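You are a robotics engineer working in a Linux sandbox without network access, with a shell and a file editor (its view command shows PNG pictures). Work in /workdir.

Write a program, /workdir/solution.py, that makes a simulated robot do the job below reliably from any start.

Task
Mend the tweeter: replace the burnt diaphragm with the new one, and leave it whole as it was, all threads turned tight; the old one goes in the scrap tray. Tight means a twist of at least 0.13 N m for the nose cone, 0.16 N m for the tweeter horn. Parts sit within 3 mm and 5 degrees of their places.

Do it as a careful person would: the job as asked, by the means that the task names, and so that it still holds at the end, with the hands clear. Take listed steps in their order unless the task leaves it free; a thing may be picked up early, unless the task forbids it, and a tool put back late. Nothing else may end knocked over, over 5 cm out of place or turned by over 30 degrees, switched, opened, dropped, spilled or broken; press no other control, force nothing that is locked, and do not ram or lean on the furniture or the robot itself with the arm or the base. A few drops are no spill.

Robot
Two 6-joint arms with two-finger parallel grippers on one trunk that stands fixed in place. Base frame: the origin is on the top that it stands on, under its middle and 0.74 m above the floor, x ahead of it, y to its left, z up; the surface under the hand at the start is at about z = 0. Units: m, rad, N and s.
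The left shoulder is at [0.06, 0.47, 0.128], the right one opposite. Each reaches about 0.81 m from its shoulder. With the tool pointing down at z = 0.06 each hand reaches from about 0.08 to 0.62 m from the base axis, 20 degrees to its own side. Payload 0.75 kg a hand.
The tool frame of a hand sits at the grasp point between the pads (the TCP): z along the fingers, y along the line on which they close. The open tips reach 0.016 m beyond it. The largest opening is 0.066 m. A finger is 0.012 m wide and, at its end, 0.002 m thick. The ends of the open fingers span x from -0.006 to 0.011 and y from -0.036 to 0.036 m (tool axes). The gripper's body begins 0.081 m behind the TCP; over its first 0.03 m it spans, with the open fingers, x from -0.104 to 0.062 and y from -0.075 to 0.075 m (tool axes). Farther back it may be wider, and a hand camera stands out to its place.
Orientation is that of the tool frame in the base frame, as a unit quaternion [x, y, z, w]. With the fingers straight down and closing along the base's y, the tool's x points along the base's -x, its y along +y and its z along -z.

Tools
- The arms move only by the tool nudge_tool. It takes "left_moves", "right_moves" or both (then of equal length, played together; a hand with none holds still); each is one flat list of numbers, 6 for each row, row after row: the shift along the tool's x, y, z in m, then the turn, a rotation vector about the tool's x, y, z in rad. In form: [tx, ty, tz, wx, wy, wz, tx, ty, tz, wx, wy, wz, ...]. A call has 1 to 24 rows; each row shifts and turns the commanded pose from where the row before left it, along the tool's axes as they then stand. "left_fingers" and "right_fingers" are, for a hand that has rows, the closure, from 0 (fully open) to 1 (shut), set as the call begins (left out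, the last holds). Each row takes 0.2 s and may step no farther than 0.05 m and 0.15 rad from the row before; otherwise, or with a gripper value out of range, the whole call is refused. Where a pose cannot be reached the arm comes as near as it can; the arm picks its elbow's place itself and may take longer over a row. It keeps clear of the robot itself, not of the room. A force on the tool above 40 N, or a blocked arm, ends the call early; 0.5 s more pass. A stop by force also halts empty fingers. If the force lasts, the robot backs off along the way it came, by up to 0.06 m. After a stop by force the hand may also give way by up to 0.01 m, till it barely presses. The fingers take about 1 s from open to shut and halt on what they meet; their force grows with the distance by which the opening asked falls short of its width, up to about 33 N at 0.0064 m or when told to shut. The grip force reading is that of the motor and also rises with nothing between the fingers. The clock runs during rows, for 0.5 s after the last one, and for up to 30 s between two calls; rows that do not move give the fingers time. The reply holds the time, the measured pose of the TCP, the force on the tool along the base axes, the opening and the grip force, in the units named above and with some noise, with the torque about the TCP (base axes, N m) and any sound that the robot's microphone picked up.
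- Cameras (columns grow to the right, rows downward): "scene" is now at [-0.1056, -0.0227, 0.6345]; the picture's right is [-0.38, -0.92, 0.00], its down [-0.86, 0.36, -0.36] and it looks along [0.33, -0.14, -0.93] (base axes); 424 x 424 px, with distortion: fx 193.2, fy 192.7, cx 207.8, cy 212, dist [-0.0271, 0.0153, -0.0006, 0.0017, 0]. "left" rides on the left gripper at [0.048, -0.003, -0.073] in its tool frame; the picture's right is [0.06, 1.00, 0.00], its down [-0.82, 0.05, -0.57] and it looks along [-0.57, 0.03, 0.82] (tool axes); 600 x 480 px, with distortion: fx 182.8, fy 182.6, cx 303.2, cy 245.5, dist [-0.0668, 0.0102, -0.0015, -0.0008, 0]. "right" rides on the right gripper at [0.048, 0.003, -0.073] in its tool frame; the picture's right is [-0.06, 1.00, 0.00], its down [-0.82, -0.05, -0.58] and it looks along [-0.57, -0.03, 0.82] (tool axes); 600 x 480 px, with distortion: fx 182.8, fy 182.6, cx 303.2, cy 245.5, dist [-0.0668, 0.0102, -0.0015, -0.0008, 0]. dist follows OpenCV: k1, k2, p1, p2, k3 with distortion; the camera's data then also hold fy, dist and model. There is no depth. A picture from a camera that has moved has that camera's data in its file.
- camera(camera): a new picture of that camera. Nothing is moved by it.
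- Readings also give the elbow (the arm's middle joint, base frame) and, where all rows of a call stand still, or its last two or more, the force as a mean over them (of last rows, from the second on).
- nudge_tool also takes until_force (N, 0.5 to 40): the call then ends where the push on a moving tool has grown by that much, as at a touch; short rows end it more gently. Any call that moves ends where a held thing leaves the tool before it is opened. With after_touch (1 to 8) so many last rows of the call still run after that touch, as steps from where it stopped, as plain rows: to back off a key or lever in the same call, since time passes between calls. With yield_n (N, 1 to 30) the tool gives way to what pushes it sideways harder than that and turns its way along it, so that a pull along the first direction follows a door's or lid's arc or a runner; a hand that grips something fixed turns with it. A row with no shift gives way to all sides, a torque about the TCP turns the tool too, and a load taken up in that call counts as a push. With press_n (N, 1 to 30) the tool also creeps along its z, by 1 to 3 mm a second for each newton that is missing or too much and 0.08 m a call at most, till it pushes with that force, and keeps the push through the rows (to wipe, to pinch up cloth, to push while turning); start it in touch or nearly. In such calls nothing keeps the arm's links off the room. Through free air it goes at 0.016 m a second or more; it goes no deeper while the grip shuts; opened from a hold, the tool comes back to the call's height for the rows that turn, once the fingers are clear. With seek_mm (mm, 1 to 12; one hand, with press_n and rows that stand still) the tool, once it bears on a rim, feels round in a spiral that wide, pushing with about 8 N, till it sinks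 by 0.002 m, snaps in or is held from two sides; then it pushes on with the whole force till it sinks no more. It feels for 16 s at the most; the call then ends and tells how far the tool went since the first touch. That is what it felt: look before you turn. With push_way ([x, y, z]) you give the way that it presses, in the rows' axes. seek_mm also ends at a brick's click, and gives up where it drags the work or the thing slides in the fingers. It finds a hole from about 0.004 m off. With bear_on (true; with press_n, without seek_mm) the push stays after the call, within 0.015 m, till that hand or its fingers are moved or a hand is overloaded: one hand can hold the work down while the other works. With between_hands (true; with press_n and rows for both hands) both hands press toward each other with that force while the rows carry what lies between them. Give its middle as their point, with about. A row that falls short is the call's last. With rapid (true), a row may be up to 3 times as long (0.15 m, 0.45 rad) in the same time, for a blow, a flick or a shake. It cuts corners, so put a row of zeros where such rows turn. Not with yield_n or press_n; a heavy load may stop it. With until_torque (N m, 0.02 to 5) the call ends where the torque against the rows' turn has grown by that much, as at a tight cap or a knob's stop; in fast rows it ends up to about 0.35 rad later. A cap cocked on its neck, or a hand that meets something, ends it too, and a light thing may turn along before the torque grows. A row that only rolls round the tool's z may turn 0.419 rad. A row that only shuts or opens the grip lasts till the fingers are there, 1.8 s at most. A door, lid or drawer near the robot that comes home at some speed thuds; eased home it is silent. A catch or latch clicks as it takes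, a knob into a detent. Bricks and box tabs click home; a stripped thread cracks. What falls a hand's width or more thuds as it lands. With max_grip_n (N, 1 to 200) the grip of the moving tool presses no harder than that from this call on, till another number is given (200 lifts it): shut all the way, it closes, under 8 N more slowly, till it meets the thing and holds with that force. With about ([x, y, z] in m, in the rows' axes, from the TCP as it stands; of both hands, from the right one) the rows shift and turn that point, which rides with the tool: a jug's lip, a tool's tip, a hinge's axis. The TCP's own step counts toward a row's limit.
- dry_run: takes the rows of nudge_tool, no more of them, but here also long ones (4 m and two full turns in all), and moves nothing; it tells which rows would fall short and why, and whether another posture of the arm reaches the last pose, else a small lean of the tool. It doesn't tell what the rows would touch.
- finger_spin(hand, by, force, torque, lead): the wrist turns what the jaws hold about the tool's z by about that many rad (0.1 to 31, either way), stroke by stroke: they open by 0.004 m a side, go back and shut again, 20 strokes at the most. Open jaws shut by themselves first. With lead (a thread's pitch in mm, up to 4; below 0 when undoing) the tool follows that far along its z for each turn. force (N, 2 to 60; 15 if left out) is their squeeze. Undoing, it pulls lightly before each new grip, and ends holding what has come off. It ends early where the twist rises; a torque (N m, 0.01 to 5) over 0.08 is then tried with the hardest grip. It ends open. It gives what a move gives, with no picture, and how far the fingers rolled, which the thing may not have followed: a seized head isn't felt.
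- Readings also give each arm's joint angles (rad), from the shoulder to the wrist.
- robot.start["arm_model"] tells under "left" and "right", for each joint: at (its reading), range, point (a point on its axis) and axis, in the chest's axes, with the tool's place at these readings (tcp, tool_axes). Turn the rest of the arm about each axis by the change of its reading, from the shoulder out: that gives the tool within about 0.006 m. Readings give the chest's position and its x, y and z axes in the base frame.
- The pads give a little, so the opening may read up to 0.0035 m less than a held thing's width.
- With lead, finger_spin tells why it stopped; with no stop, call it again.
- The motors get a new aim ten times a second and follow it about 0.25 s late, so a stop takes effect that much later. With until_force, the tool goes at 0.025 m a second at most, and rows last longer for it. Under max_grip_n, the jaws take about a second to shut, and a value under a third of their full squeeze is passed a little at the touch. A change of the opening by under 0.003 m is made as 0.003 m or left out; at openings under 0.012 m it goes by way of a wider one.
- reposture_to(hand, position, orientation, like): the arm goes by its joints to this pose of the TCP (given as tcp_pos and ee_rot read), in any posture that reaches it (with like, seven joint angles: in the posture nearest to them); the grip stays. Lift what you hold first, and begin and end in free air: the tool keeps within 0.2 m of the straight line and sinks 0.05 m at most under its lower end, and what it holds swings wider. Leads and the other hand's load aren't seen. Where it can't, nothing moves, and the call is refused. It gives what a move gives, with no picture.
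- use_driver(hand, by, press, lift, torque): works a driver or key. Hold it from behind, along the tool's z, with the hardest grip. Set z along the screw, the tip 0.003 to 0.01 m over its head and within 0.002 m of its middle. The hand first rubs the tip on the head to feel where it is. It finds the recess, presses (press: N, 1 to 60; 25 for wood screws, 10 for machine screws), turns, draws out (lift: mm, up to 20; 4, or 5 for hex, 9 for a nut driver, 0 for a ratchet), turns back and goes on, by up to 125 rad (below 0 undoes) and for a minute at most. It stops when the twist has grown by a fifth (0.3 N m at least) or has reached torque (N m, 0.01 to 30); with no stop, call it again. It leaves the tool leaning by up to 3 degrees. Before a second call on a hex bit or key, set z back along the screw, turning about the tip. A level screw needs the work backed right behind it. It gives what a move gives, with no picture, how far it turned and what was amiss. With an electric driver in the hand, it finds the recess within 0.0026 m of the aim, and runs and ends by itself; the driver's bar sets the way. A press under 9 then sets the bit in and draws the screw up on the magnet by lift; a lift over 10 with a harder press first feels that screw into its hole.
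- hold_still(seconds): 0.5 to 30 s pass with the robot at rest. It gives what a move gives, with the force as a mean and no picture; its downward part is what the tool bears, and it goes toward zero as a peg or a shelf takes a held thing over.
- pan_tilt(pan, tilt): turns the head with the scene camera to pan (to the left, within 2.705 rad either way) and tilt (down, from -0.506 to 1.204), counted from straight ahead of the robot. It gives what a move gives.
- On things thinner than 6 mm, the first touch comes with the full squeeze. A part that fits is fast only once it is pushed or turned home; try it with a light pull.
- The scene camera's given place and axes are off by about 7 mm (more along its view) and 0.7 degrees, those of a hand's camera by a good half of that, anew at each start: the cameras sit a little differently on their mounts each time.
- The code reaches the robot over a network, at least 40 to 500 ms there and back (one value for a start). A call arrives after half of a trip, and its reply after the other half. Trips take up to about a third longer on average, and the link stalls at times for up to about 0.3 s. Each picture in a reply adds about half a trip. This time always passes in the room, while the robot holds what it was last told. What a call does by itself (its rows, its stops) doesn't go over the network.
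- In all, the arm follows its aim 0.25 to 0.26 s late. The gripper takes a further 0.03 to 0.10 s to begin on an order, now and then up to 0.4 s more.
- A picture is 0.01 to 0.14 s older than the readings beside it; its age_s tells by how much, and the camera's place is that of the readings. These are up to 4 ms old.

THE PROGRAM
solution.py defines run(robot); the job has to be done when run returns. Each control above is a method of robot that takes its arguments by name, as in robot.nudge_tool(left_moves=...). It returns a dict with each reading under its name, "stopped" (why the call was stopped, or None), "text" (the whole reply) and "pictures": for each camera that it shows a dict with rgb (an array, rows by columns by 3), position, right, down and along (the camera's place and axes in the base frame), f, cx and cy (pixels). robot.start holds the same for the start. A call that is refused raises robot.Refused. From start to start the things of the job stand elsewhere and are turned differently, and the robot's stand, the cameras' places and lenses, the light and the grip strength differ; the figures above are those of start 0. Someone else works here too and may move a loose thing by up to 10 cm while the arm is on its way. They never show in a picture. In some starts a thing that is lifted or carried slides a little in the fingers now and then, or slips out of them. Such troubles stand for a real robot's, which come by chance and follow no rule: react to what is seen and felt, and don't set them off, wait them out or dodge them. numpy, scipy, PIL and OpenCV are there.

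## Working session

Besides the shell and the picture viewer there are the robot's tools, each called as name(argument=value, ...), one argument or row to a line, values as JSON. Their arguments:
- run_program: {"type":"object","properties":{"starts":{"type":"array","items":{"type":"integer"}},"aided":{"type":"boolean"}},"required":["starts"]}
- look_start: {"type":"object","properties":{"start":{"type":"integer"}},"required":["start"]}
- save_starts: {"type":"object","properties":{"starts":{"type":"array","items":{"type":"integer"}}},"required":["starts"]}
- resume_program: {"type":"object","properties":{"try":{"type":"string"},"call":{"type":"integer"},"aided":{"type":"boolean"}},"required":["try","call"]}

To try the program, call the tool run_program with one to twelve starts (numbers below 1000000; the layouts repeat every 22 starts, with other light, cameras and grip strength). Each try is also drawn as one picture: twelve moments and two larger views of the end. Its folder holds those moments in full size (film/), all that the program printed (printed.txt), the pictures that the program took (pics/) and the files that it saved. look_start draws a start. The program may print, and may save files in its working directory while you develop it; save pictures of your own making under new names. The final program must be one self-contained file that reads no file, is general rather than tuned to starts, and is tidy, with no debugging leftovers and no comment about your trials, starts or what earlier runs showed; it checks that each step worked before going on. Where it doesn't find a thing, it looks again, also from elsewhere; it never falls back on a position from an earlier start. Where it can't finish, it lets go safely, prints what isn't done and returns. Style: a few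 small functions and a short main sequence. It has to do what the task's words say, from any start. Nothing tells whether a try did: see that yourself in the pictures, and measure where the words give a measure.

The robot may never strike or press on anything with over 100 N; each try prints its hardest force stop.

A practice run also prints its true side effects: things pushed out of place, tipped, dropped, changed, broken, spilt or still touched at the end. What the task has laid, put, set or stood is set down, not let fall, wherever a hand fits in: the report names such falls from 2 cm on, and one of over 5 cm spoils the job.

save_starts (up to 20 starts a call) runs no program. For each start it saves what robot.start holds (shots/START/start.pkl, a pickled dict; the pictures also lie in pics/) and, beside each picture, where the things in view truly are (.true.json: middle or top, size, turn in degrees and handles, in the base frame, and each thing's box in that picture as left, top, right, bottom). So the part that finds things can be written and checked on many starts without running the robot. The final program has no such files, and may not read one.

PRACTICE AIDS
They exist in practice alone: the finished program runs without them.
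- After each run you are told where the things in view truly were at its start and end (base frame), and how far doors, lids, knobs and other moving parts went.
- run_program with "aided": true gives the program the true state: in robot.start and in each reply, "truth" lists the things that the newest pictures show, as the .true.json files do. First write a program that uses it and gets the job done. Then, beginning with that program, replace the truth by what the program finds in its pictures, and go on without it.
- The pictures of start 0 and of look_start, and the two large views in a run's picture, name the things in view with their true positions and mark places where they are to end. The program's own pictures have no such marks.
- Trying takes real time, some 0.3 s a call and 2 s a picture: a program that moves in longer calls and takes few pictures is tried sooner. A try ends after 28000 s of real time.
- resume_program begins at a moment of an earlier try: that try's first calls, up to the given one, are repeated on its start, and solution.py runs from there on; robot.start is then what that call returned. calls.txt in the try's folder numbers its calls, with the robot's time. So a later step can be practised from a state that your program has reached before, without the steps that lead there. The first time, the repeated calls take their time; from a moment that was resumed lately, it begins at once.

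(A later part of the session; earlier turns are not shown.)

```bash
cd /workdir; cat dev/p3.py
```

```text
# ---- Finding things

def head_pictures(robot):
    for pan, tilt in (-.25, 1.15), (.3, 1.1), (-.7, 1.):
        robot.pan_tilt(pan=pan, tilt=tilt)
        yield Picture(robot.camera(camera='scene')['pictures']['scene'])


def sightings(arm, model, turns=YAWS[:1]):
    """The likeliest place of a thing within the arm's reach as the head sees it, from one direction after another."""
    places = grid([.15, 0, 0], [.16, .44], .004)
    places = places[abs(np.linalg.norm(places - arm.shoulder, axis=1) - .35) < .21]
    while True:
        for pic in head_pictures(arm.robot):
            yield pic.search(model, places, turns, 1)[0][:3, 3]


def free_spots(arm, count):
    """Places on the bare table top, well clear of everything and of each other."""
    places = np.stack(np.broadcast_arrays(*np.mgrid[0:.65:.004, -.75:.1:.004], 0.), -1)
    for pic in head_pictures(arm.robot):
        reach, way = (np.linalg.norm(places - p, axis=-1) for p in (arm.shoulder, [.2, 0, 0]))
        usable = (reach > .25) & (reach < .48) & (way > .25) & (places[..., 0] > .2)
        shade = cv2.GaussianBlur(np.log(pic.sample(pic.project(places)).clip(1)), (0, 0), 1)
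        hue = np.diff(shade)
        bare = np.linalg.norm(hue - np.median(hue[usable], 0), axis=-1) < .1
        bare &= np.hypot(*np.gradient(shade.mean(-1))) < .04
        room = .004 * cv2.distanceTransform(np.uint8(bare), cv2.DIST_L2, 5)
        good, spots = usable & (room > .085), []
        while good.any() and len(spots) < count:
            spots.append(places[good][np.argmax((np.minimum(room, .14) - way / 5)[good])])
            good &= np.linalg.norm(places - spots[-1], axis=-1) > .08
        if len(spots) == count:
            return spots
    raise Trouble('there is no room to lay the parts down')


def find_tweeter(arm, guesses):
    """Bring the hand over the tweeter, which is near one of these places, and measure both."""
    for place in arm.viewpoints(guesses, .19):
        arm.tweeter = upright(flat(place))
        if not arm.mounted:
            arm.fit_mount()
        if arm.mounted and (arm.look(.06) or arm.look(.14)):
            arm.settle(flat(arm.foot, .16), tries=1)
            if arm.look():
                return
    raise Trouble('the tweeter is not to be seen')


def approach(arm, z, angle=None, opening=None):
    """Go over the tweeter, with the wrist at an angle if one is given, and find it anew if it has been moved."""
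    for _ in range(3):
        arm.travel(arm.over(z), opening)
        if angle:
            arm.roll(angle)
        pic = arm.look()
        if pic:
            return pic
        find_tweeter(arm, repeat(arm.over(0)))
    raise Trouble('the tweeter is not to be seen from close by')


def see_glint(pic, places):
    """The place at which the polished cone shows the white glint on its tip, or None."""
    uv = pic.project(places[:, None] + np.vstack([.031 * UP] + [circle(r, .031)[::5] for r in (.009, .016, .023)]))
    white = pic.sample(uv, np.float32(np.log(pic.image) @ [-1, 0, 2]))
    score = (white[:, 0] - white[:, 1:].max(1)) * pic.sample(uv[:, 0], pic.clear)
    return places[np.argmax(score)] if score.max() > .25 else None


def fit_part(pic, part, guesses, spread, least):
    T, share = best(pic.fit(part.model, T, spread, T @ upright(part.height * UP), (4, 3, 2, 2)) for T in guesses)
    return apply(T, part.height / 2 * UP) - part.height / 2 * UP if share > least else None


def see_part(pic, part, near, reach, least=.45):
    """Where the foot of a loose part stands near this place, or None."""
    places = grid(near, reach, .002)
    if part is CONE:
        return see_glint(pic, places)
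    tilt, height = .2 if part is NEW else .01, .0001 if part is BUSH else .005
    return fit_part(pic, part, pic.search(part.model, places), [.005, .005, height, tilt, tilt, .001], least)


def see_rise(arm, pic, part):
    """How far above its seat a part lies on the tweeter, or None if it is not seen there."""
    guesses = [upright(arm.over(part.seat + rise)) for rise in (0, .003, .006)]
    tilt = .1 if part is NEW else .02
    place = fit_part(pic, part, guesses, [.0007, .0007, .005, tilt, tilt, .001], .48) if pic else None
    return None if place is None else place[2] - part.seat


# ---- Steps

def rim_of(part):
    """The height at which the part's bore goes over the collar or the stud."""
    return COLLAR_TOP if part is HORN else STUD_TOP


def clear_of(part):
    """The height that the part's foot must keep over the tweeter."""
    return CONE_TOP if part is HORN else STUD_TOP


def grip_on_tweeter(arm, part, rise=0.):
    """With the open fingers round a part of the tweeter, centre them and shut them."""
    for _ in range(3):
        arm.look()
        place = arm.over(part.seat + rise + part.hold)
        if np.linalg.norm(arm.at - place) > .0015:
            arm.settle(place, .0012, 2)
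        if arm.grip(part, arm.over(part.seat + rise)):
            return
        arm.open(part)
    raise Trouble('the fingers do not get hold of it')


def comes_up(arm):
    """Whether the held part follows a light pull; if not, the hand gives in again."""
    arm.look()
    z, read = arm.foot[2], arm.read[2, 3]
    for _ in range(2):
        arm.glide(arm.over(z + .007))
        arm.look()
        if arm.foot[2] > z + .0022:
            return True
        if arm.read[2, 3] > read + .002:
            break
    arm.glide(arm.over(z - .001))
    return False


def regrip(arm, part, angle, turns):
    """Take the part anew, with the wrist at this angle and the part so many turns from its seat."""
    arm.open(part)
    arm.roll(angle)
    grip_on_tweeter(arm, part, np.clip(turns, 0, part.turns) * part.pitch)


def unscrew(arm, part, turns):
    """Undo the held part, which is so many turns from its seat, till it follows a pull."""
    for stroke in range(12):
        if turns > part.turns - .2 and comes_up(arm):
            return
        if stroke:
            regrip(arm, part, ROLL, turns)
        turns += ROLL / np.pi
        arm.roll(-ROLL, part.pitch, until_torque=.2 if turns > part.turns else 1)
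    raise Trouble('it does not come off')


def take_off(arm, part, rise=0.):
    """Take the top part off the tweeter and hold it clear."""
    top = max(part.seat + part.height + rise, STUD_TOP)
    approach(arm, max(top + .045, TRAVEL), part.pitch and ROLL, 2 * part.radius + .016)
    if rise and not part.pitch:  # A grip from the side sets a disc level that has jammed aslant.
        arm.roll(arm.angles[6] - np.pi / 2)
    arm.settle(arm.over(top + .024))
    arm.look()
    arm.glide(arm.over(part.seat + rise + part.hold))
    grip_on_tweeter(arm, part, rise)
    if part.pitch:
        unscrew(arm, part, rise / part.pitch)
    for _ in range(8):
        if arm.foot[2] > clear_of(part) + .008:
            arm.look()
            return arm.roll(arm.angles[0])
        arm.glide(arm.over(arm.foot[2] + .012))
    raise Trouble('it sticks')


def set_down(arm, place):
    """Lower the held part at a place till it is felt to stand, and leave it. Gives where it stands."""
    part = arm.part
    arm.settle(place + .014 * UP, .0015, 2)
    for _ in range(15):
        arm.glide(flat(place, arm.foot[2] - .0025))
        if arm.push > 5.5 or arm.foot[2] < place[2] - .008:
            break
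    arm.open(part)
    arm.glide(flat(arm.at, arm.left_at[2] + part.height + .03))
    return arm.left_at


def park(arm, spot):
    arm.travel(spot + .04 * UP)
    return set_down(arm, spot)


def grip_loose(arm, part, place):
    """Shut the fingers on a part at this place; on a small one from two sides, to centre it. Tells whether they hold it."""
    for turn in [-np.sign(arm.angles[6]) * np.pi / 2] * (part in (CONE, BUSH)) + [0]:
        if np.linalg.norm(arm.at - place - part.hold * UP) > .0015:
            arm.settle(place + part.hold * UP, .0012, 2)
        if not arm.grip(part, place):
            return False
        if turn:
            place = flat(arm.foot, place[2])
            arm.open(part)
            arm.roll(arm.angles[6] + turn)
    return True


def close_in(arm, part, near):
    """Look for a loose part round this place, then from right over it and from close by. Gives its place, or None."""
    pic, high = arm.picture(), (part.height + .08) * UP
    place = see_part(pic, part, near, .03)
    if place is None:
        place = see_part(pic, part, near, .14)
    if place is not None and np.linalg.norm(place + high - arm.at) > .025:
        arm.travel(place + high)
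        place = see_part(arm.picture(), part, place, .03)
    if place is not None:
        arm.settle(place + (part.height + .026) * UP)
        return place if part is CONE else see_part(arm.picture(), part, place, .008, .3)


def pick_up(arm, part, guesses):
    """Take a loose part that stands at or near one of these places."""
    arm.open(part)
    for near in arm.viewpoints(guesses, part.height + .08):
        place = close_in(arm, part, near)
        if place is not None:
            arm.glide(place + part.hold * UP)
            if grip_loose(arm, part, place):
                return arm.glide(arm.foot + .02 * UP)
            arm.open(part)
    raise Trouble('it could not be picked up')


def scrap(arm):
    """Lay the held part in the middle of the tray."""
    for place in arm.viewpoints(sightings(arm, tray_model, YAWS), .1):
        pic = arm.picture()
        guesses = pic.search(tray_model, grid(flat(place), .12, .005), YAWS)
        T, share = best(pic.fit(tray_model, T, [.01, .01, .003, .03, .03, .2], None, (10, 6, 4, 2, 2)) for T in guesses)
        if share > .35:
            arm.settle(flat(T[:3, 3], .06), tries=1)
            return set_down(arm, flat(T[:3, 3], TRAY_FLOOR))
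    raise Trouble('the scrap tray is not to be seen')


def board_corner(arm):
    """The corner of the tweeter's board that both arms reach best."""
    corners = apply(arm.tweeter, [[x, y, BOARD_TOP] for x in (-.066, .066) for y in (-.048, .048)])
    return min(corners, key=lambda p: (np.linalg.norm(p[:2]) < .11, np.linalg.norm(abs(p) + abs(arm.shoulder) * [-1, 1, 0])))


def lay_on_board(arm):
    arm.travel(board_corner(arm) + .05 * UP)
    arm.look()
    return flat(set_down(arm, board_corner(arm)), BOARD_TOP)


def enter(arm, part):
    """Get the held part's bore over the stud or the collar."""
    rim = rim_of(part)
    arm.settle(arm.over(clear_of(part) + .005))
    arm.look()
    if part is HORN:
        arm.glide(arm.over(.075))
        arm.glide(arm.over(rim + .005))
        arm.look()
    for aside in [0, 0, 0], [.002, 0, 0], [-.002, 0, 0], [0, .002, 0], [0, -.002, 0]:
        arm.stir(arm.over(rim - .004) + aside)
        arm.look()
        if arm.foot[2] < rim - .0015 or part is HORN:
            return
        arm.settle(arm.over(rim + .004), tries=1)
        arm.look()
    raise Trouble('it does not go on')


def slide_home(arm, part):
    """Let the held part down the stud and wiggle it into its seat."""
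    for _ in range(5):
        if arm.foot[2] > part.seat + .011:
            arm.glide(flat(arm.foot, max(part.seat + .008, arm.foot[2] - .014)))
    arm.stir(flat(arm.foot, part.seat + .002), .1)
    arm.stir(flat(arm.foot, part.seat - .003), .1)


def run_down(arm, part):
    """Screw the part down till it meets its seat, at last in short, slow strokes.
    Gives the twist that the wrist reads while the thread runs free."""
    turns, free = part.turns, []
    for _ in range(part.turns + 9):
        start, near = arm.angles[6], turns < .5
        arm.roll(start + 1.8 if near else ROLL, part.pitch, .08 if near else .4, until_torque=.1)
        turns -= (arm.angles[6] - start) / (2 * np.pi)
        if arm.stopped and near and free:
            return np.median(free)
        if not arm.stopped:
            free.append(arm.twist)
        regrip(arm, part, -1 if turns < .5 else -ROLL, turns)
    raise Trouble('it does not run down its thread')


def tighten(arm, part, free):
    """Turn the part on in small steps till it bears well more than the twist that counts as tight."""
    for _ in range(4):
        regrip(arm, part, arm.angles[0], 0)
        for _ in range(9 if part is CONE else 5):
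            arm.roll(arm.angles[6] + .1)
            if arm.twist > free + part.twist + .04:
                return
    raise Trouble('it does not get tight')


def put_on(arm):
    """Put the held part on the tweeter, make it fast and see that it sits."""
    part = arm.part
    approach(arm, clear_of(part) + .025, part.pitch and -ROLL)
    enter(arm, part)
    if part.pitch:
        tighten(arm, part, run_down(arm, part))
    else:
        slide_home(arm, part)
    arm.open(part)
    arm.glide(arm.over(max(part.seat + part.height, STUD_TOP) + .03))
    rise = see_rise(arm, arm.look(), part)
    if part is not BUSH and rise and rise > .0027:
        raise Trouble('it does not sit on its seat')


def let_go(arm, part, spot):
    """Free the hand: a held part stays on the tweeter if it is on it, else it is stood at the spot."""
    if arm.part and (arm.foot[2] > rim_of(part) + .002 or np.linalg.norm(flat(arm.foot) - arm.over(0)) > .01):
        park(arm, spot)
    else:
        arm.open(part)
        arm.travel(flat(arm.at, max(arm.at[2], TRAVEL)))


def take_again(arm, part):
    """Find a part that has left the hand, on the tweeter or near where it left, and take it."""
    x, y, z = apply(inv(arm.tweeter), arm.left_at)
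    if np.hypot(x, y) < .03:
        rise = see_rise(arm, approach(arm, max(part.seat + part.height + .04, TRAVEL)), part)
        if rise is not None or z < rim_of(part):
            return take_off(arm, part, max(rise or 0, 0))
    pick_up(arm, part, repeat(flat(arm.left_at, BOARD_TOP * (abs(x) < .08 and abs(y) < .0625))))


def move(arm, part, take, put, spot):
    """Take a part and put it; after a mishap, free the hand and begin again. Gives what the putting gives."""
    arm.left_at = None
    for _ in range(4):
        try:
            (take if arm.left_at is None else take_again)(arm, part)
            return put(arm)
        except Trouble as trouble:
            print(f'Trouble with the {part.name}: {trouble}.')
            let_go(arm, part, spot)
    raise Trouble(f'the {part.name} could not be dealt with')


def rest(arm):
    arm.travel(arm.shoulder * [0, .9, 0] + [.3, 0, .26], .066)


def mend(left, right):
    """Do the steps of the job one by one, pausing after each."""
    rest(left)
    rest(right)
    spots = dict(zip((HORN, CONE, BUSH), free_spots(right, 3)))
    find_tweeter(right, sightings(right, far_tweeter_model))
    for part, spot in spots.items():
        spots[part] = move(right, part, take_off, partial(park, spot=spot), spot)
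        yield
    move(right, BURNT, take_off, scrap, board_corner(right))
    yield
    rest(right)
    find_tweeter(left, repeat(right.over(0)))
    guesses = (place + .006 * UP for place in sightings(left, far_diaphragm_model))
    spots[NEW] = move(left, NEW, partial(pick_up, guesses=guesses), lay_on_board, board_corner(left))
    rest(left)
    for part in NEW, BUSH, CONE, HORN:
        move(right, part, partial(pick_up, guesses=repeat(spots[part])), put_on, spots[part])
        yield


def run(robot):
    left, right = Arm(robot, 'left'), Arm(robot, 'right')
    to_do = [f'take off the {p.name}' for p in (HORN, CONE, BUSH)] + ['scrap the burnt diaphragm']
    to_do += [f'fit the {p.name}' for p in (NEW, BUSH, CONE, HORN)]
    try:
        for _ in mend(left, right):
            to_do.pop(0)
    except (Trouble, robot.Refused) as trouble:
        print(f'Stopped: {trouble}.')
    print('Not done: ' + ', '.join(to_do) + '.' if to_do else 'The tweeter is mended.')
    for arm in left, right:
        with suppress(Trouble, robot.Refused):
            rest(arm)
```

```bash
cd /workdir; cat dev/b2.py; cat dev/h2.py; cat dev/f1.py; cat dev/e30.py; cat dev/sub.py; cat dev/ev.py; cat dev/v.py; ls; ls tries 2>/dev/null | tail -30
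```

```text
# b2.py [final | extra.py...] [@run n]  -> solution.py
import sys, glob
a = sys.argv[1:]; rep = ()
if len(a) >= 2 and a[-2].startswith('@'):
    rep = (sorted(glob.glob(f'/workdir/runs/{a[-2][1:]}*'))[0] + '/tape.pkl', int(a[-1])); a = a[:-2]
rd = lambda f: open('/workdir/dev/' + f).read()
src = ''.join(map(rd, ('p1.py', 'p2.py', 'p3.py')))
if a != ['final']: src += ''.join(map(rd, a)) + rd('h2.py') + f'REPLAY = {rep!r}\n'
open('/workdir/solution.py', 'w').write(src)


# ================================================================ dev harness
import pickle, traceback, time, sys, os
LOG = open('log.txt', 'w'); MARKS = []; TAPE = None; ARMS = {}
def fmt(v):
    if isinstance(v, np.ndarray): return '[' + ' '.join(f'{x:.4g}' for x in v.ravel()) + ']'
    return f'{v:.4g}' if isinstance(v, float) else str(v)
def log(*a): print(f'{len(TAPE.calls):3d}', *map(fmt, a), file=LOG, flush=True)
def mm(v): return np.round(np.asarray(v, float) * 1000, 1) + 0
def deg(v): return np.round(np.degrees(v), 1) + 0
def chain():
    f, out = sys._getframe(2), []
    while f and f.f_code.co_name != 'run':
        n = f.f_code.co_name
        if n[0] not in '_<' and n not in ('play', 'take', 'call'): out.append(n)
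        f = f.f_back
    return '/'.join(out[::-1][-3:])
def truth(name): return next((t for t in TAPE.truth if name in t['name']), None)
def tstr(arm, part=None):
    m, out = truth('magnet'), ''
    part = part or arm.part
    t = part and truth(part.name)
    if m and t and arm.tweeter is not None:
        rel = np.array(t['centre']) - flat(m['centre']) - part.height / 2 * UP
        out = f"TRUE {part.name[:4]} {fmt(mm(rel))} y{(t['yaw'] - m['yaw']) % 360:.0f} t{t['tilt']} my{m['yaw']:.0f}"
    return out
def pack(r):
    r = dict(r); r['pictures'] = {k: dict(p, rgb=cv2.imencode('.png', p['rgb'], [cv2.IMWRITE_PNG_COMPRESSION, 1])[1]) for k, p in (r.get('pictures') or {}).items()}
    return r
def unpack(r, n):
    r = dict(r); r['pictures'] = {k: dict(p, rgb=cv2.imdecode(p['rgb'], 1), call=n, name=k) for k, p in (r.get('pictures') or {}).items()}
    return r
class Refused(Exception): pass
class Tape:
    def __init__(s, robot, path=None, n=0):
        s.robot, s.calls, s.old, s.out = robot, [], [], open('tape.pkl', 'wb')
        s.Refused = robot.Refused if robot else Refused
        if path: s.src = open(path, 'rb'); s.first = pickle.load(s.src)
        else: s.first = pack(robot.start)
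        s.n = n; pickle.dump(s.first, s.out)
        s.start = unpack(s.first, 0); s.truth = s.start.get('truth', []); s.t0 = time.time()
    def __getattr__(s, name):
        def call(**kw):
            i = len(s.calls)
            if i < s.n:
                was, kw0, r = pickle.load(s.src)
                assert was == name, f'tape call {i + 1}: {was} against {name}'
            else:
                if s.robot is None: raise EOFError('end of tape')
                try: r = pack(getattr(s.robot, name)(**kw))
                except s.Refused as e: r = {'refused': str(e)}
            s.calls.append(name); pickle.dump((name, kw, r), s.out); s.out.flush()
            if 'refused' in r: log('REFUSED', r['refused']); raise s.Refused(r['refused'])
            if r.get('truth'): s.truth = list({t['name']: t for t in s.truth + r['truth']}.values())
            return unpack(r, i + 1)
        return call
def _wrap(cls, name):
    def deco(f):
        old = getattr(cls, name); setattr(cls, name, lambda s, *a, **k: f(old, s, *a, **k))
    return deco
@_wrap(Arm, 'take')
def _take(old, s, r):
    old(s, r); ARMS[s.side] = s
    if not TAPE.calls: return
    h = s.side; c = s.over(0) if s.tweeter is not None else 0
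    s.lastpart = s.part or getattr(s, 'lastpart', None)
    extra = ' '.join(l for l in r['text'].split('\n') if not l.startswith(('t:', 'left_', 'right_', 'chest', 'head', 'left joints', 'right joints')))
    log(chain(), f"t{r['t']:.0f} {h[0]}", 'foot' if s.part else 'tcp', mm(s.foot - c), 'lag', mm((s.read - s.aim)[:3, 3]), 'tilt', deg(s.tool[:2, 2]), 'q6', s.angles[6], 'F', np.array(r[h + '_contact_force']), 'Tz', r[h + '_wrist_torque'][2], 'w', mm(s.width), r[h + '_gripper_force'], tstr(s, s.lastpart), ('STOP ' + r['stopped']) if r['stopped'] else '', 'NOTE ' + extra if extra.strip() else '')
@_wrap(Arm, 'picture')
def _picture(old, s, *a, **k):
    MARKS.append(dict(call=len(TAPE.calls) + 1, side=s.side, tag=chain(), tool=s.tool, read=s.read, X=s.mount, W=s.tweeter, width=s.width, part=s.part and s.part.name, grasp=s.grasp, uv=[], fits=[]))
    pic = old(s, *a, **k); MARKS[-1]['truth'] = list(TAPE.truth)
    return pic
def _note(pic, model, T0, T, share):
    name = model.__name__[:-6]
    if MARKS and MARKS[-1]['call'] == pic.data['call']:
        pic.mark = MARKS[-1]
        pic.mark['uv'].append(pic.project(apply(T, model(apply(inv(T), pic.camera[:3, 3]))[0][:, 2]))); pic.mark['fits'].append((name, T, share))
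    log('  FIT', name, round(float(share), 2), 'moved', mm((T - T0)[:3, 3]), 'tilt', deg(T[:2, 2]), 'at', mm(T[:3, 3]))
class _Fit(tuple): pass
@_wrap(Picture, 'fit')
def _fit(old, s, model, T0, *a, **k):
    out = _Fit(old(s, model, T0, *a, **k)); out.args = s, model, T0
    if sys._getframe(2).f_code.co_name != '<genexpr>': _note(s, model, T0, *out)
    return out
_best = best
def best(fits):
    f = _best(fits)
    if hasattr(f, 'args'): _note(*f.args, *f)
    return f
@_wrap(Arm, 'look')
def _look(old, s, *a, **k):
    W = s.tweeter; ok = old(s, *a, **k)
    log('  LOOK', chain(), bool(ok), 'tweeter moved', mm((s.tweeter - W)[:2, 3]), 'yaw', deg(heading(s.tweeter)), 'sag', mm(s.sag), 'lean', deg(s.lean[:2]), 'foot' if s.part else 'tcp', mm(s.foot - s.over(0)), tstr(s))
    return ok
def aftermath():
    if TAPE.robot is None: return
    TAPE.pan_tilt(pan=-.4, tilt=1.15); TAPE.camera(camera='scene')
    log('AFTER', *[f"{t['name']} {fmt(mm(t['centre']))} t{t.get('tilt')};" for t in TAPE.truth if any(k in t['name'] for k in ('horn', 'cone', 'bush', 'diaph', 'magnet'))])
_print = print
def print(*a, **k):
    _print(*a, **k)
    if not k: log('PRINT', *a, *[f"{t['name']} {fmt(mm(t['centre']))} t{t.get('tilt')};" for t in TAPE.truth if 'magnet' in t['name'] or t['name'].split()[-1] in a[0]])
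_see_rise = see_rise
def see_rise(arm, pic, part):
    r = _see_rise(arm, pic, part); log('  RISE', part.name, r and mm(r), tstr(arm, part)); return r
_run = run
def run(robot):
    global TAPE
    TAPE = Tape(robot, *REPLAY)
    try: _run(TAPE)
    except Exception: traceback.print_exc(file=LOG); _print('CRASH', str(sys.exc_info()[1])[:90])
    else: aftermath()
    finally:
        log('real seconds', round(time.time() - TAPE.t0)); LOG.flush()
        pickle.dump(MARKS, open('marks.pkl', 'wb'))
from v import *
import time
def fallen_horn_model(eye):
    edges = outline([(.028, -.027), (.028, .027)], eye, 40, ANY)
    end = np.sign(eye[2]) * .027
    return joined(edges, ring(.024, end, 20, ANY)) if abs(eye[2]) > .045 else edges
ATT=[rot(a*UP)@rot([0,t,0]) for t,n,full in((np.pi/2,18,1),(1.15,18,2),(.75,14,2),(.35,8,2)) for a in np.arange(n)*np.pi*full/n]
def cands(pic,near,reach):
    guesses=[T for tile in grid(flat(near,.03),reach,.04) for T in pic.search(fallen_horn_model,grid(tile,.02,.004),ATT,2)]
    return sorted((pic.fit(fallen_horn_model,T,[.005]*3+[.2,.2,.001],None,(6,4,3,2,2)) for T in guesses),key=lambda f:-f[1])
if __name__=='__main__':
  ims=[]
  run,ks=[('026_start71',[451,454,457,460,463,470,438,344,300]),('025_start58',[65,73,78,85,88,132,135,141,144])][int(sys.argv[1])]
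  M=marks(run); C=tape(run)
  for k in ks:
    if k not in M: k=min(M,key=lambda j:abs(j-k)+99*('close_in' not in M[j]['tag'] or M[j]['tool'][2,3]<.085))
    t=next((t for t in C[k][2].get('truth',[]) if 'horn' in t['name']),None); pic=picture(C,M[k]); t0=time.time()
    F=cands(pic,M[k]['tool'][:3,3],.12); c=np.array(t['centre']) if t else np.ones(3)
    good=[f for f in F if np.linalg.norm(f[0][:3,3]-c)<.02]; bad=[f for f in F if np.linalg.norm(f[0][:3,3]-c)>=.02]
    d=lambda f:f"{f[1]:.2f} err {np.round((f[0][:3,3]-c)*1e3).astype(int)} tilt {np.degrees(np.arccos(abs(f[0][2,2]))):.0f} az {np.degrees(np.arctan2(f[0][1,2],f[0][0,2]))%180:.0f}"
    print(run,k,t and t['tilt'],f'{time.time()-t0:.0f}s','GOOD',*map(d,good[:2]),'BAD',d(bad[0]),flush=True)
    ims.append(crop(pic,(100,0,500,300),1.5,[pic.project(apply(f[0],fallen_horn_model(apply(inv(f[0]),pic.camera[:3,3]))[0][:,2])) for f in (good[:1]+bad[:1])],gamma=1))
  mont(ims,3); import os; os.rename('/workdir/pics/m.png',f'/workdir/pics/m{sys.argv[1]}.png')

# experiment: every pick-up gets a wrong guess
_pick_up = pick_up
def pick_up(arm, part, guesses):
    rng = np.random.default_rng(int(abs(arm.read[0, 3]) * 1e6) % 9973)
    near = next(guesses)
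    for _ in range(200):
        a, r = rng.uniform(0, 7), rng.uniform(.06, .1); g = near + [r * np.cos(a), r * np.sin(a), 0]
        if .25 < arm.polar(g)[0] < .52 and np.linalg.norm(g[:2]) > .14 and (g[0] < .21 or g[1] < min(near[1] + .02, -.33)): break
    log('WRONG', part.name, mm(g - near))
    return _pick_up(arm, part, repeat(g))
import re
def sub(f,a,b):
    s=open('/workdir/dev/'+f).read(); assert s.count(a)==1,(f,a,s.count(a)); open('/workdir/dev/'+f,'w').write(s.replace(a,b))
def func(f,name,new):
    "replace the function or method of this name"
    s=open('/workdir/dev/'+f).read(); m=re.search(r'^( *)def %s\(.*?(?=\n+\1(?:def |@|class |# )|\n\n\n|\Z)'%name,s,re.S|re.M); assert m,name
    open('/workdir/dev/'+f,'w').write(s[:m.start()]+new.strip('\n')+('\n' if m.end()==len(s) else '')+s[m.end():])
# ev.py RUN before after : log lines round each PRINT Trouble
import sys,re,glob
L=[l.rstrip() for l in open(glob.glob(f'/workdir/runs/{sys.argv[1]}')[0]+'/log.txt') if 'FIT' not in l and 'LOOK' not in l]
def short(l):
    l=re.sub(r' lag \[.*?\]| my\S+|; the commanded.*|stopped in | \(right hand\)','',l); l=re.sub(r'^\s*(\d+) \S*?(\w+/\w+) t',r'\1 \2 t',l); return l[:190]
if sys.argv[2]=='-r':
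    for l in L:
        if l.split() and l.split()[0].isdigit() and int(sys.argv[3])<=int(l.split()[0])<=int(sys.argv[4]): print(short(l))
else:
  for i,l in enumerate(L):
    if 'PRINT Trouble' in l and ('slipped' in l or 'force' in l): print(*map(short,L[i-int(sys.argv[2]):i+1+int(sys.argv[3])]),sep='\n'); print()
# v.py RUN            : list pictures;  v.py RUN cols scale x0,y0,x1,y1 call...  -> pics/m.png (call_ = no overlay)
import pickle, glob, sys
exec(''.join(open('/workdir/dev/'+f).read() for f in ('p1.py','p2.py','p3.py')))
sys.path.insert(0,'/workdir/dev')
from vis0 import draw, mont
def folder(run): return sorted(glob.glob(f'/workdir/runs/{run}') or glob.glob(f'/workdir/runs/{run}*'))[0]
def tape(run):
    f=open(folder(run)+'/tape.pkl','rb'); out=[(None,None,pickle.load(f))]
    while True:
        try: out.append(pickle.load(f))
        except EOFError: return out
def marks(run): return {m['call']:m for m in pickle.load(open(folder(run)+'/marks.pkl','rb'))}
def picture(calls,m,hide=True):
    p=calls[m['call']][2]['pictures'][m['side']]; pic=Picture(dict(p,rgb=cv2.imdecode(p['rgb'],1))); pic.camera=m['tool']@m['X']; pic.m=m
    for uv in np.split(pic.project(apply(m['tool'], finger_model(m['width'])[0][:, 2])), 2) if hide else []:
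        pic.hide(np.vstack([uv, 9 * uv[0] - 8 * uv[5], 9 * uv[-1] - 8 * uv[9]]))
    return pic
def crop(pic,box,sc,pts=(),gamma=.75,label=None):
    im=(255*(pic.data['rgb']/255.)**gamma).astype(np.uint8); x0,y0,x1,y1=map(int,box)
    im=cv2.copyMakeBorder(im,200,200,200,200,0)[y0+200:y1+200,x0+200:x1+200]
    out=draw(dict(rgb=im),[],sc)
    for u,col in zip(pts,[(0,255,0),(255,0,255),(255,255,0),(0,0,255)]*5): draw(None,np.reshape(u,(-1,2))-[x0,y0],sc,col,out)
    cv2.putText(out,label or f"{pic.m['call']} {pic.m['tag'][-24:]}",(3,14),0,.45,(0,255,255),1); return out
if __name__=='__main__':
    M=marks(sys.argv[1])
    if len(sys.argv)==2: print([(k,m['tag']) for k,m in M.items()]); sys.exit()
    C=tape(sys.argv[1])
    mont([crop(picture(C,M[int(k.strip('_'))]),sys.argv[4].split(','),float(sys.argv[3]),M[int(k)]['uv'] if not k.endswith('_') else ()) for k in sys.argv[5:]],int(sys.argv[2]))
dev
pics
runs
shots
solution.py
start0
```

```bash
cd /workdir; ls runs | tail -14; python3 dev/ev.py '026_start75' -r 70 110 | cut -c1-200
```

```text
025_start62
025_start63
026_start58
026_start60
026_start64
026_start65
026_start66
026_start67
026_start70
026_start71
026_start72
026_start75
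026_start77
026_start83
70 take_off/settle t142 r tcp [-0.9 0.4 122.1] tilt [0.1 0.2] q6 2.847 F [0.7 1.6 -0.1] Tz 0.02 w 36 0 TRUE horn [165 -425 0] y333 t0
71 take_off/settle t145 r tcp [-0.3 0 122.7] tilt [0.1 -0.1] q6 2.843 F [0.5 1.2 0.1] Tz 0.02 w 36 0.1 TRUE horn [165 -425 0] y333 t0
73 take_off/glide t148 r tcp [0.6 1.2 82.6] tilt [-0.2 -0.4] q6 2.845 F [-0.4 0.5 3.6] Tz -0.09 w 36 0.1 TRUE horn [165 -425 0] y333 t0
75 grip_on_tweeter/settle t152 r tcp [0.9 -0.2 83] tilt [-0.3 -0.2] q6 2.841 F [1.4 1.7 -0.6] Tz 0.05 w 36 0.1 TRUE horn [165 -425 0] y333 t0
76 grip_on_tweeter/grip t153 r tcp [0 0 83.2] tilt [-0.3 -0.1] q6 2.841 F [-0.5 0.5 -1] Tz 0.01 w 18.8 33.1 TRUE horn [165 -425 0] y333 t0
77 unscrew/roll t156 r foot [-0.4 0 66.7] tilt [-0.2 -0.3] q6 -2.838 F [-0.5 1.2 -0.2] Tz -0.11 w 18.8 33.4 TRUE nose [0 0 67] y326 t0
78 regrip/open t158 r tcp [-0.3 0 83.9] tilt [-0.2 -0.3] q6 -2.843 F [0.7 2.7 -0.5] Tz -0.1 w 35.7 0.1 TRUE nose [0 0 67] y326 t0
79 regrip/roll t162 r tcp [0.1 0 84.1] tilt [0 -0.2] q6 2.845 F [0.8 0.3 -1.5] Tz 0.04 w 35.7 0 TRUE nose [0 0 67] y326 t0
81 grip_on_tweeter/grip t163 r tcp [0.3 0.7 83.6] tilt [-0.1 0] q6 2.848 F [0.9 3.3 0.7] Tz -0.02 w 17.6 32.6 TRUE nose [0 0 67] y326 t0
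82 unscrew/roll t167 r foot [-0.7 -0.8 67.6] tilt [-0.3 -0.3] q6 -2.834 F [-1 -0.2 -2.2] Tz -0.08 w 17.6 32.8 TRUE nose [0 0 68] y291 t0
83 regrip/open t169 r tcp [-1 -0.5 84.5] tilt [-0.3 -0.6] q6 -2.847 F [-0.5 -0.5 -1.8] Tz -0.02 w 35.6 0 TRUE nose [0 0 68] y291 t0
84 regrip/roll t172 r tcp [0 -0.1 84.9] tilt [-0.2 -0.3] q6 2.833 F [0.1 0.9 -0.1] Tz 0.08 w 35.6 0.1 TRUE nose [0 0 68] y291 t0
86 grip_on_tweeter/grip t174 r tcp [4.8 -1.2 85.1] tilt [0 -0.3] q6 2.841 F [1.8 -1.1 -0.6] Tz 0.08 w 18.3 33 TRUE nose [0 0 68] y290 t0
87 unscrew/roll t177 r foot [5.8 -0.3 67.9] tilt [-0.1 -0.4] q6 -2.831 F [-0.8 -2.4 -9.3] Tz -0.03 w 17.6 32.8 TRUE nose [0 0 69] y251 t0
88 regrip/open t179 r tcp [-0.7 -0.5 85.3] tilt [-0.3 -0.6] q6 -2.836 F [0.1 -1.8 -5.9] Tz -0.09 w 35.6 0 TRUE nose [0 0 69] y250 t0
89 regrip/roll t183 r tcp [-2.1 -0.8 85.6] tilt [-0.4 -0.7] q6 2.829 F [-1.5 0.9 -0.8] Tz 0.11 w 36 0.8 TRUE nose [0 0 68] y46 t0
91 grip_on_tweeter/settle t186 r tcp [-2 0.1 87.7] tilt [0.1 0] q6 2.833 F [0.2 2.8 0.7] Tz 0.03 w 35.8 0.2 TRUE nose [0 0 68] y45 t0
92 grip_on_tweeter/settle t190 r tcp [-1.8 0.1 86.6] tilt [0 0] q6 2.826 F [-3 -2.3 -0.4] Tz 0.01 w 35.8 0.7 TRUE nose [0 0 68] y45 t0
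93 grip_on_tweeter/grip t191 r tcp [-9 1.9 86.7] tilt [-0.7 0] q6 2.826 F [-4.3 -1.5 1.3] Tz 0.02 w 18.5 32.3 TRUE nose [0 0 68] y37 t0
94 unscrew/roll t195 r foot [-6.4 -4.4 69.9] tilt [-0.4 -0.7] q6 -2.836 F [-3.7 -4.3 3.5] Tz -0.07 w 18.3 33.4 TRUE nose [0 0 69] y0 t0
95 regrip/open t197 r tcp [-5 -2.7 87.8] tilt [-0.5 -0.9] q6 -2.84 F [-0.1 -3.3 -0.9] Tz -0.01 w 36.4 0 TRUE nose [0 0 69] y0 t0
96 regrip/roll t200 r tcp [0.3 -0.2 88.1] tilt [-0.1 0] q6 2.827 F [-0.8 -1.7 -1.1] Tz 0.03 w 36.4 0.1 TRUE nose [0 0 69] y0 t0
98 grip_on_tweeter/settle t204 r tcp [3 0.1 88.4] tilt [0 0.1] q6 2.84 F [0.6 -1.2 -1.5] Tz 0.01 w 36.4 0.1 TRUE nose [0 0 69] y0 t0
99 grip_on_tweeter/settle t207 r tcp [0.2 0.6 86.5] tilt [0 0.1] q6 2.848 F [-0.3 -1.5 -0.1] Tz -0.02 w 36.4 0.1 TRUE nose [0 0 69] y0 t0
100 grip_on_tweeter/grip t208 r tcp [0.7 0.6 86.5] tilt [0.1 0.2] q6 2.848 F [-0.2 1.7 0.2] Tz 0.02 w 18.9 33.2 TRUE nose [0 0 69] y0 t0
101 unscrew/roll t212 r foot [-0.2 -0.6 70.5] tilt [-0.1 -0.3] q6 -2.833 F [0.3 0.1 -2.2] Tz -0.09 w 18.8 32.8 TRUE nose [0 0 70] y325 t0
103 comes_up/glide t213 r foot [0.5 -1.7 71.4] tilt [-0.2 -0.9] q6 -2.829 F [2.6 8.3 -8.8] Tz 0.03 w 18.8 33 TRUE nose [0 0 70] y326 t0
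105 comes_up/glide t215 r foot [0.1 -3.3 73.7] tilt [-0.2 -1.1] q6 -2.829 F [3.2 9.8 -11.2] Tz 0.03 w 18.8 33.3 TRUE nose [0 0 72] y326 t0
107 comes_up/glide t216 r foot [-0.9 -2.1 71.1] tilt [0.2 -0.3] q6 -2.819 F [2.6 8.7 -9.1] Tz 0.06 w 18.8 33.1 TRUE nose [-1 -1 72] y326 t1
108 regrip/open t218 r tcp [-0.5 -2.7 86.7] tilt [0.3 -0.5] q6 -2.817 F [-0.3 -0.1 -0.7] Tz -0.03 w 35.8 0 TRUE nose [0 0 70] y327 t0
109 regrip/roll t222 r tcp [-1.7 -0.4 96.1] tilt [0.4 1.1] q6 2.838 F [1.2 1.3 -2] Tz 0.05 w 35.8 0 TRUE nose [0 0 70] y327 t0
```

```bash
cd /workdir; grep -n "PRINT" runs/026_start64/log.txt | cut -c1-200; python3 dev/ev.py '026_start64' 22 3 | cut -c1-200
```

```text
110: 96 PRINT Trouble with the nose cone: it has slipped out of the fingers. tweeter magnet [166 -27 37] t0; nose cone [166 -27 85] t0;
525:446 PRINT The tweeter is mended. tweeter magnet [165 -32 37] t0;
69 travel/settle t152 r tcp [1.9 -0.4 136.7] tilt [0.9 -1.1] q6 1.454 F [0 1.6 0.2] Tz 0.01 w 35.6 0 TRUE horn [152 -317 0] y11 t0
70 approach/roll t154 r tcp [1.7 -0.8 136.8] tilt [0.8 -1.4] q6 2.843 F [0.1 -0.9 -1.3] Tz 0.1 w 35.6 0 TRUE horn [152 -317 0] y11 t0
72 take_off/settle t158 r tcp [1.2 -0.5 122] tilt [0 0] q6 2.831 F [1.1 -0.4 -0.7] Tz 0.06 w 35.6 0.1 TRUE horn [152 -317 0] y11 t0
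73 take_off/settle t162 r tcp [-1.5 -0.2 121.8] tilt [0.1 0] q6 2.836 F [0.2 -1.6 -1.6] Tz 0 w 35.6 0 TRUE horn [152 -317 0] y11 t0
74 take_off/settle t165 r tcp [0.5 0.3 121.3] tilt [0.1 0] q6 2.834 F [0.5 2.1 -0.1] Tz -0.03 w 35.6 0.1 TRUE horn [152 -317 0] y11 t0
76 take_off/glide t168 r tcp [-0.9 1.2 83.9] tilt [-0.1 0.2] q6 2.822 F [0.2 1.3 2.6] Tz -0.07 w 35.6 0.1 TRUE horn [152 -317 0] y11 t0
78 grip_on_tweeter/settle t172 r tcp [-0.2 0.3 83.1] tilt [-0.6 -0.1] q6 2.822 F [-0.3 0.7 -0.8] Tz -0.05 w 35.6 0.1 TRUE horn [152 -317 0] y11 t0
79 grip_on_tweeter/grip t173 r tcp [0 0.6 82.9] tilt [-0.1 -0.1] q6 2.824 F [0.9 4.6 0] Tz 0.03 w 18.8 32.8 TRUE horn [152 -317 0] y11 t0
80 unscrew/roll t177 r foot [-0.3 0 66.9] tilt [-0.3 -0.1] q6 -2.838 F [-0.4 2.4 -1.5] Tz -0.05 w 18.8 32.5 TRUE nose [0 0 67] y324 t0
81 regrip/open t179 r tcp [0.2 0.6 83.9] tilt [-0.2 -0.2] q6 -2.845 F [0.9 2.5 -0.2] Tz 0.02 w 35.6 0 TRUE nose [0 0 67] y325 t0
82 regrip/roll t183 r tcp [0.3 0.3 84.2] tilt [-0.1 -0.2] q6 2.836 F [2.6 4.7 -1.1] Tz 0.02 w 35.6 0 TRUE nose [0 0 67] y325 t0
84 grip_on_tweeter/grip t184 r tcp [-0.2 0 84.1] tilt [-0.1 -0.4] q6 2.843 F [-0.1 0.7 -0.6] Tz -0.03 w 18.2 32.9 TRUE nose [0 0 67] y326 t0
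85 unscrew/roll t188 r foot [-1 -0.4 67.6] tilt [-0.2 -0.5] q6 -2.836 F [-0.3 0 -0.2] Tz -0.12 w 17.8 33.5 TRUE nose [0 0 68] y292 t0
86 regrip/open t190 r tcp [-1.4 -0.2 85.2] tilt [-0.2 -0.5] q6 -2.843 F [-1.4 -4.4 -2.4] Tz -0.07 w 36 0 TRUE nose [0 0 68] y292 t0
87 regrip/roll t193 r tcp [-0.8 1.9 85.6] tilt [-0.1 0] q6 2.834 F [1 5.4 -0.3] Tz 0.03 w 36 0.1 TRUE nose [0 0 68] y292 t0
89 grip_on_tweeter/settle t197 r tcp [-0.1 0.6 85.5] tilt [0.3 0.1] q6 2.838 F [0.7 5.3 -1.2] Tz -0.03 w 36 0.1 TRUE nose [0 0 68] y292 t0
90 grip_on_tweeter/grip t198 r tcp [0.5 -1.2 85.3] tilt [0.2 -0.4] q6 2.838 F [0 -1.9 0.5] Tz -0.05 w 17.8 32.6 TRUE nose [0 0 68] y291 t0
91 unscrew/roll t202 r foot [0 -0.3 68.1] tilt [0.3 -0.4] q6 -2.838 F [0.4 1.2 -5.4] Tz -0.07 w 17.8 33.1 TRUE nose [0 0 69] y252 t0
92 regrip/open t204 r tcp [-3.7 -0.9 85.8] tilt [-0.1 -0.5] q6 -2.845 F [-1.7 -3.3 -5.3] Tz -0.08 w 35.6 0.1 TRUE nose [0 0 69] y252 t0
93 regrip/roll t208 r tcp [-0.5 0 86.6] tilt [0.4 -0.2] q6 2.836 F [0.2 1.3 -2] Tz 0.09 w 35.6 0 TRUE nose [0 0 69] y239 t0
95 grip_on_tweeter/grip t210 r tcp [2.2 0.8 86.6] tilt [0.6 0.2] q6 2.841 F [2.5 4 0.1] Tz 0.04 w 16.2 33 TRUE nose [0 0 69] y240 t0
96 unscrew/roll t212 r foot [-15.1 0.6 69.5] tilt [-0.8 -0.5] q6 0.969 F [0.2 3.6 0.6] Tz 0.07 w 0 26.1 TRUE nose [0 0 69] y224 t0 STOP row 6: the held thing left the tool
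 96 PRINT Trouble with the nose cone: it has slipped out of the fingers. tweeter magnet [166 -27 37] t0; nose cone [166 -27 85] t0;
97 let_go/open t214 r tcp [-16.7 1.2 87.5] tilt [-0.8 -0.4] q6 0.969 F [1 2.5 -0.2] Tz 0.02 w 36 0 TRUE nose [0 0 69] y228 t0
98 let_go/travel t216 r tcp [-15 -1.2 122.6] tilt [-0.2 -1.1] q6 1.492 F [0.4 1.9 -2.7] Tz 0.06 w 36 0.1 TRUE nose [0 0 69] y228 t0
99 travel/settle t219 r tcp [-16.6 0.8 128] tilt [0.1 -0.4] q6 1.496 F [1.1 2.9 -0.1] Tz -0.01 w 36 0.1 TRUE nose [0 0 69] y228 t0
```

```bash
cd /workdir; grep -E "^ *(7[4-9]|8[0-9]|9[0-9]|10[0-9]) +(LOOK|FIT)" runs/026_start75/log.txt | cut -c1-220; echo;  grep -E "^ *(8[3-9]|9[0-6]) +(LOOK|FIT)" runs/026_start64/log.txt | cut -c1-220
```

```text
 74   FIT tweeter 0.64 moved [0.5 -0.1 0.2] tilt [-0.1 0] at [165.4 -103 0.2]
 74   LOOK move/take_off/grip_on_tweeter True tweeter moved [0.3 -0.1] yaw 57.3 sag -1.5 lean [1 -3.5] tcp [0.3 1.3 82.4] 
 80   FIT tweeter 0.68 moved [-0.2 -0.3 -0.2] tilt [-0.1 0] at [164.9 -103.3 -0.2]
 80   LOOK unscrew/regrip/grip_on_tweeter True tweeter moved [-0.3 -0.3] yaw 57.4 sag -1.4 lean [1.1 -3.4] tcp [0.4 0.4 84.2] 
 85   FIT tweeter 0.42 moved [3.3 -4.2 3.1] tilt [0.5 1.2] at [168.2 -107.5 3.1]
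 85   LOOK unscrew/regrip/grip_on_tweeter False tweeter moved [0 0] yaw 57.4 sag -1.4 lean [1.1 -3.4] tcp [0 -0.1 84.9] 
 90   FIT tweeter 0.16 moved [-0.5 -1 1.6] tilt [-0.1 0] at [164.4 -104.3 1.6]
 90   LOOK unscrew/regrip/grip_on_tweeter False tweeter moved [0 0] yaw 57.4 sag -1.4 lean [1.1 -3.4] tcp [-2.1 -0.8 85.6] 
 97   FIT tweeter 0.43 moved [-1.6 1.9 0.5] tilt [-0.6 -1.1] at [163.3 -101.5 0.5]
 97   LOOK unscrew/regrip/grip_on_tweeter True tweeter moved [-2.5 0.3] yaw 58.2 sag -1.8 lean [1.3 -2.3] tcp [2.8 -0.5 87.7] 
102   FIT tweeter 0.54 moved [0 -0.4 -0.9] tilt [-0.5 -0.6] at [162.3 -103.5 -0.9]
102   LOOK take_off/unscrew/comes_up True tweeter moved [-0.8 -1.4] yaw 58.5 sag -0.9 lean [1.7 -1.5] foot [0.5 0.6 71.4] TRUE nose [0 0 70] y325 t0 my-140
104   FIT tweeter 0.56 moved [0.1 -2.1 -0.2] tilt [-0.2 -0.3] at [161.6 -106.6 -0.2]
104   LOOK take_off/unscrew/comes_up True tweeter moved [-0.2 -2.5] yaw 58.4 sag -0.8 lean [1.8 -1.2] foot [0.7 0.7 71.6] TRUE nose [0 0 70] y326 t0 my-141
106   FIT tweeter 0.56 moved [-0.3 -3.7 2] tilt [-0.3 -0.3] at [161 -110.7 2]
106   LOOK take_off/unscrew/comes_up True tweeter moved [-0.7 -4.1] yaw 58.2 sag -2.8 lean [2 -0.9] foot [0.8 0.8 71.7] TRUE nose [0 0 72] y326 t0 my-142

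 83   FIT tweeter 0.72 moved [-0.2 -0.5 -0.2] tilt [0 0] at [156.8 -20.4 -0.2]
 83   LOOK unscrew/regrip/grip_on_tweeter True tweeter moved [-0.1 -0.5] yaw 142.7 sag -3 lean [-4.2 1.7] tcp [0.4 0.8 84.4] 
 88   FIT tweeter 0.71 moved [-0.6 -1.3 -0.2] tilt [0 0.1] at [156.3 -21.8 -0.2]
 88   LOOK unscrew/regrip/grip_on_tweeter True tweeter moved [-0.7 -1.1] yaw 143.3 sag -2.8 lean [-4.1 1.5] tcp [-0.1 3.1 85.8] 
 94   FIT tweeter 0.23 moved [1.6 -5.3 0.7] tilt [-1.2 -0.4] at [157.8 -26.9 0.7]
 94   LOOK unscrew/regrip/grip_on_tweeter False tweeter moved [0 0] yaw 143.3 sag -2.8 lean [-4.1 1.5] tcp [-0.5 0 86.6] 
```

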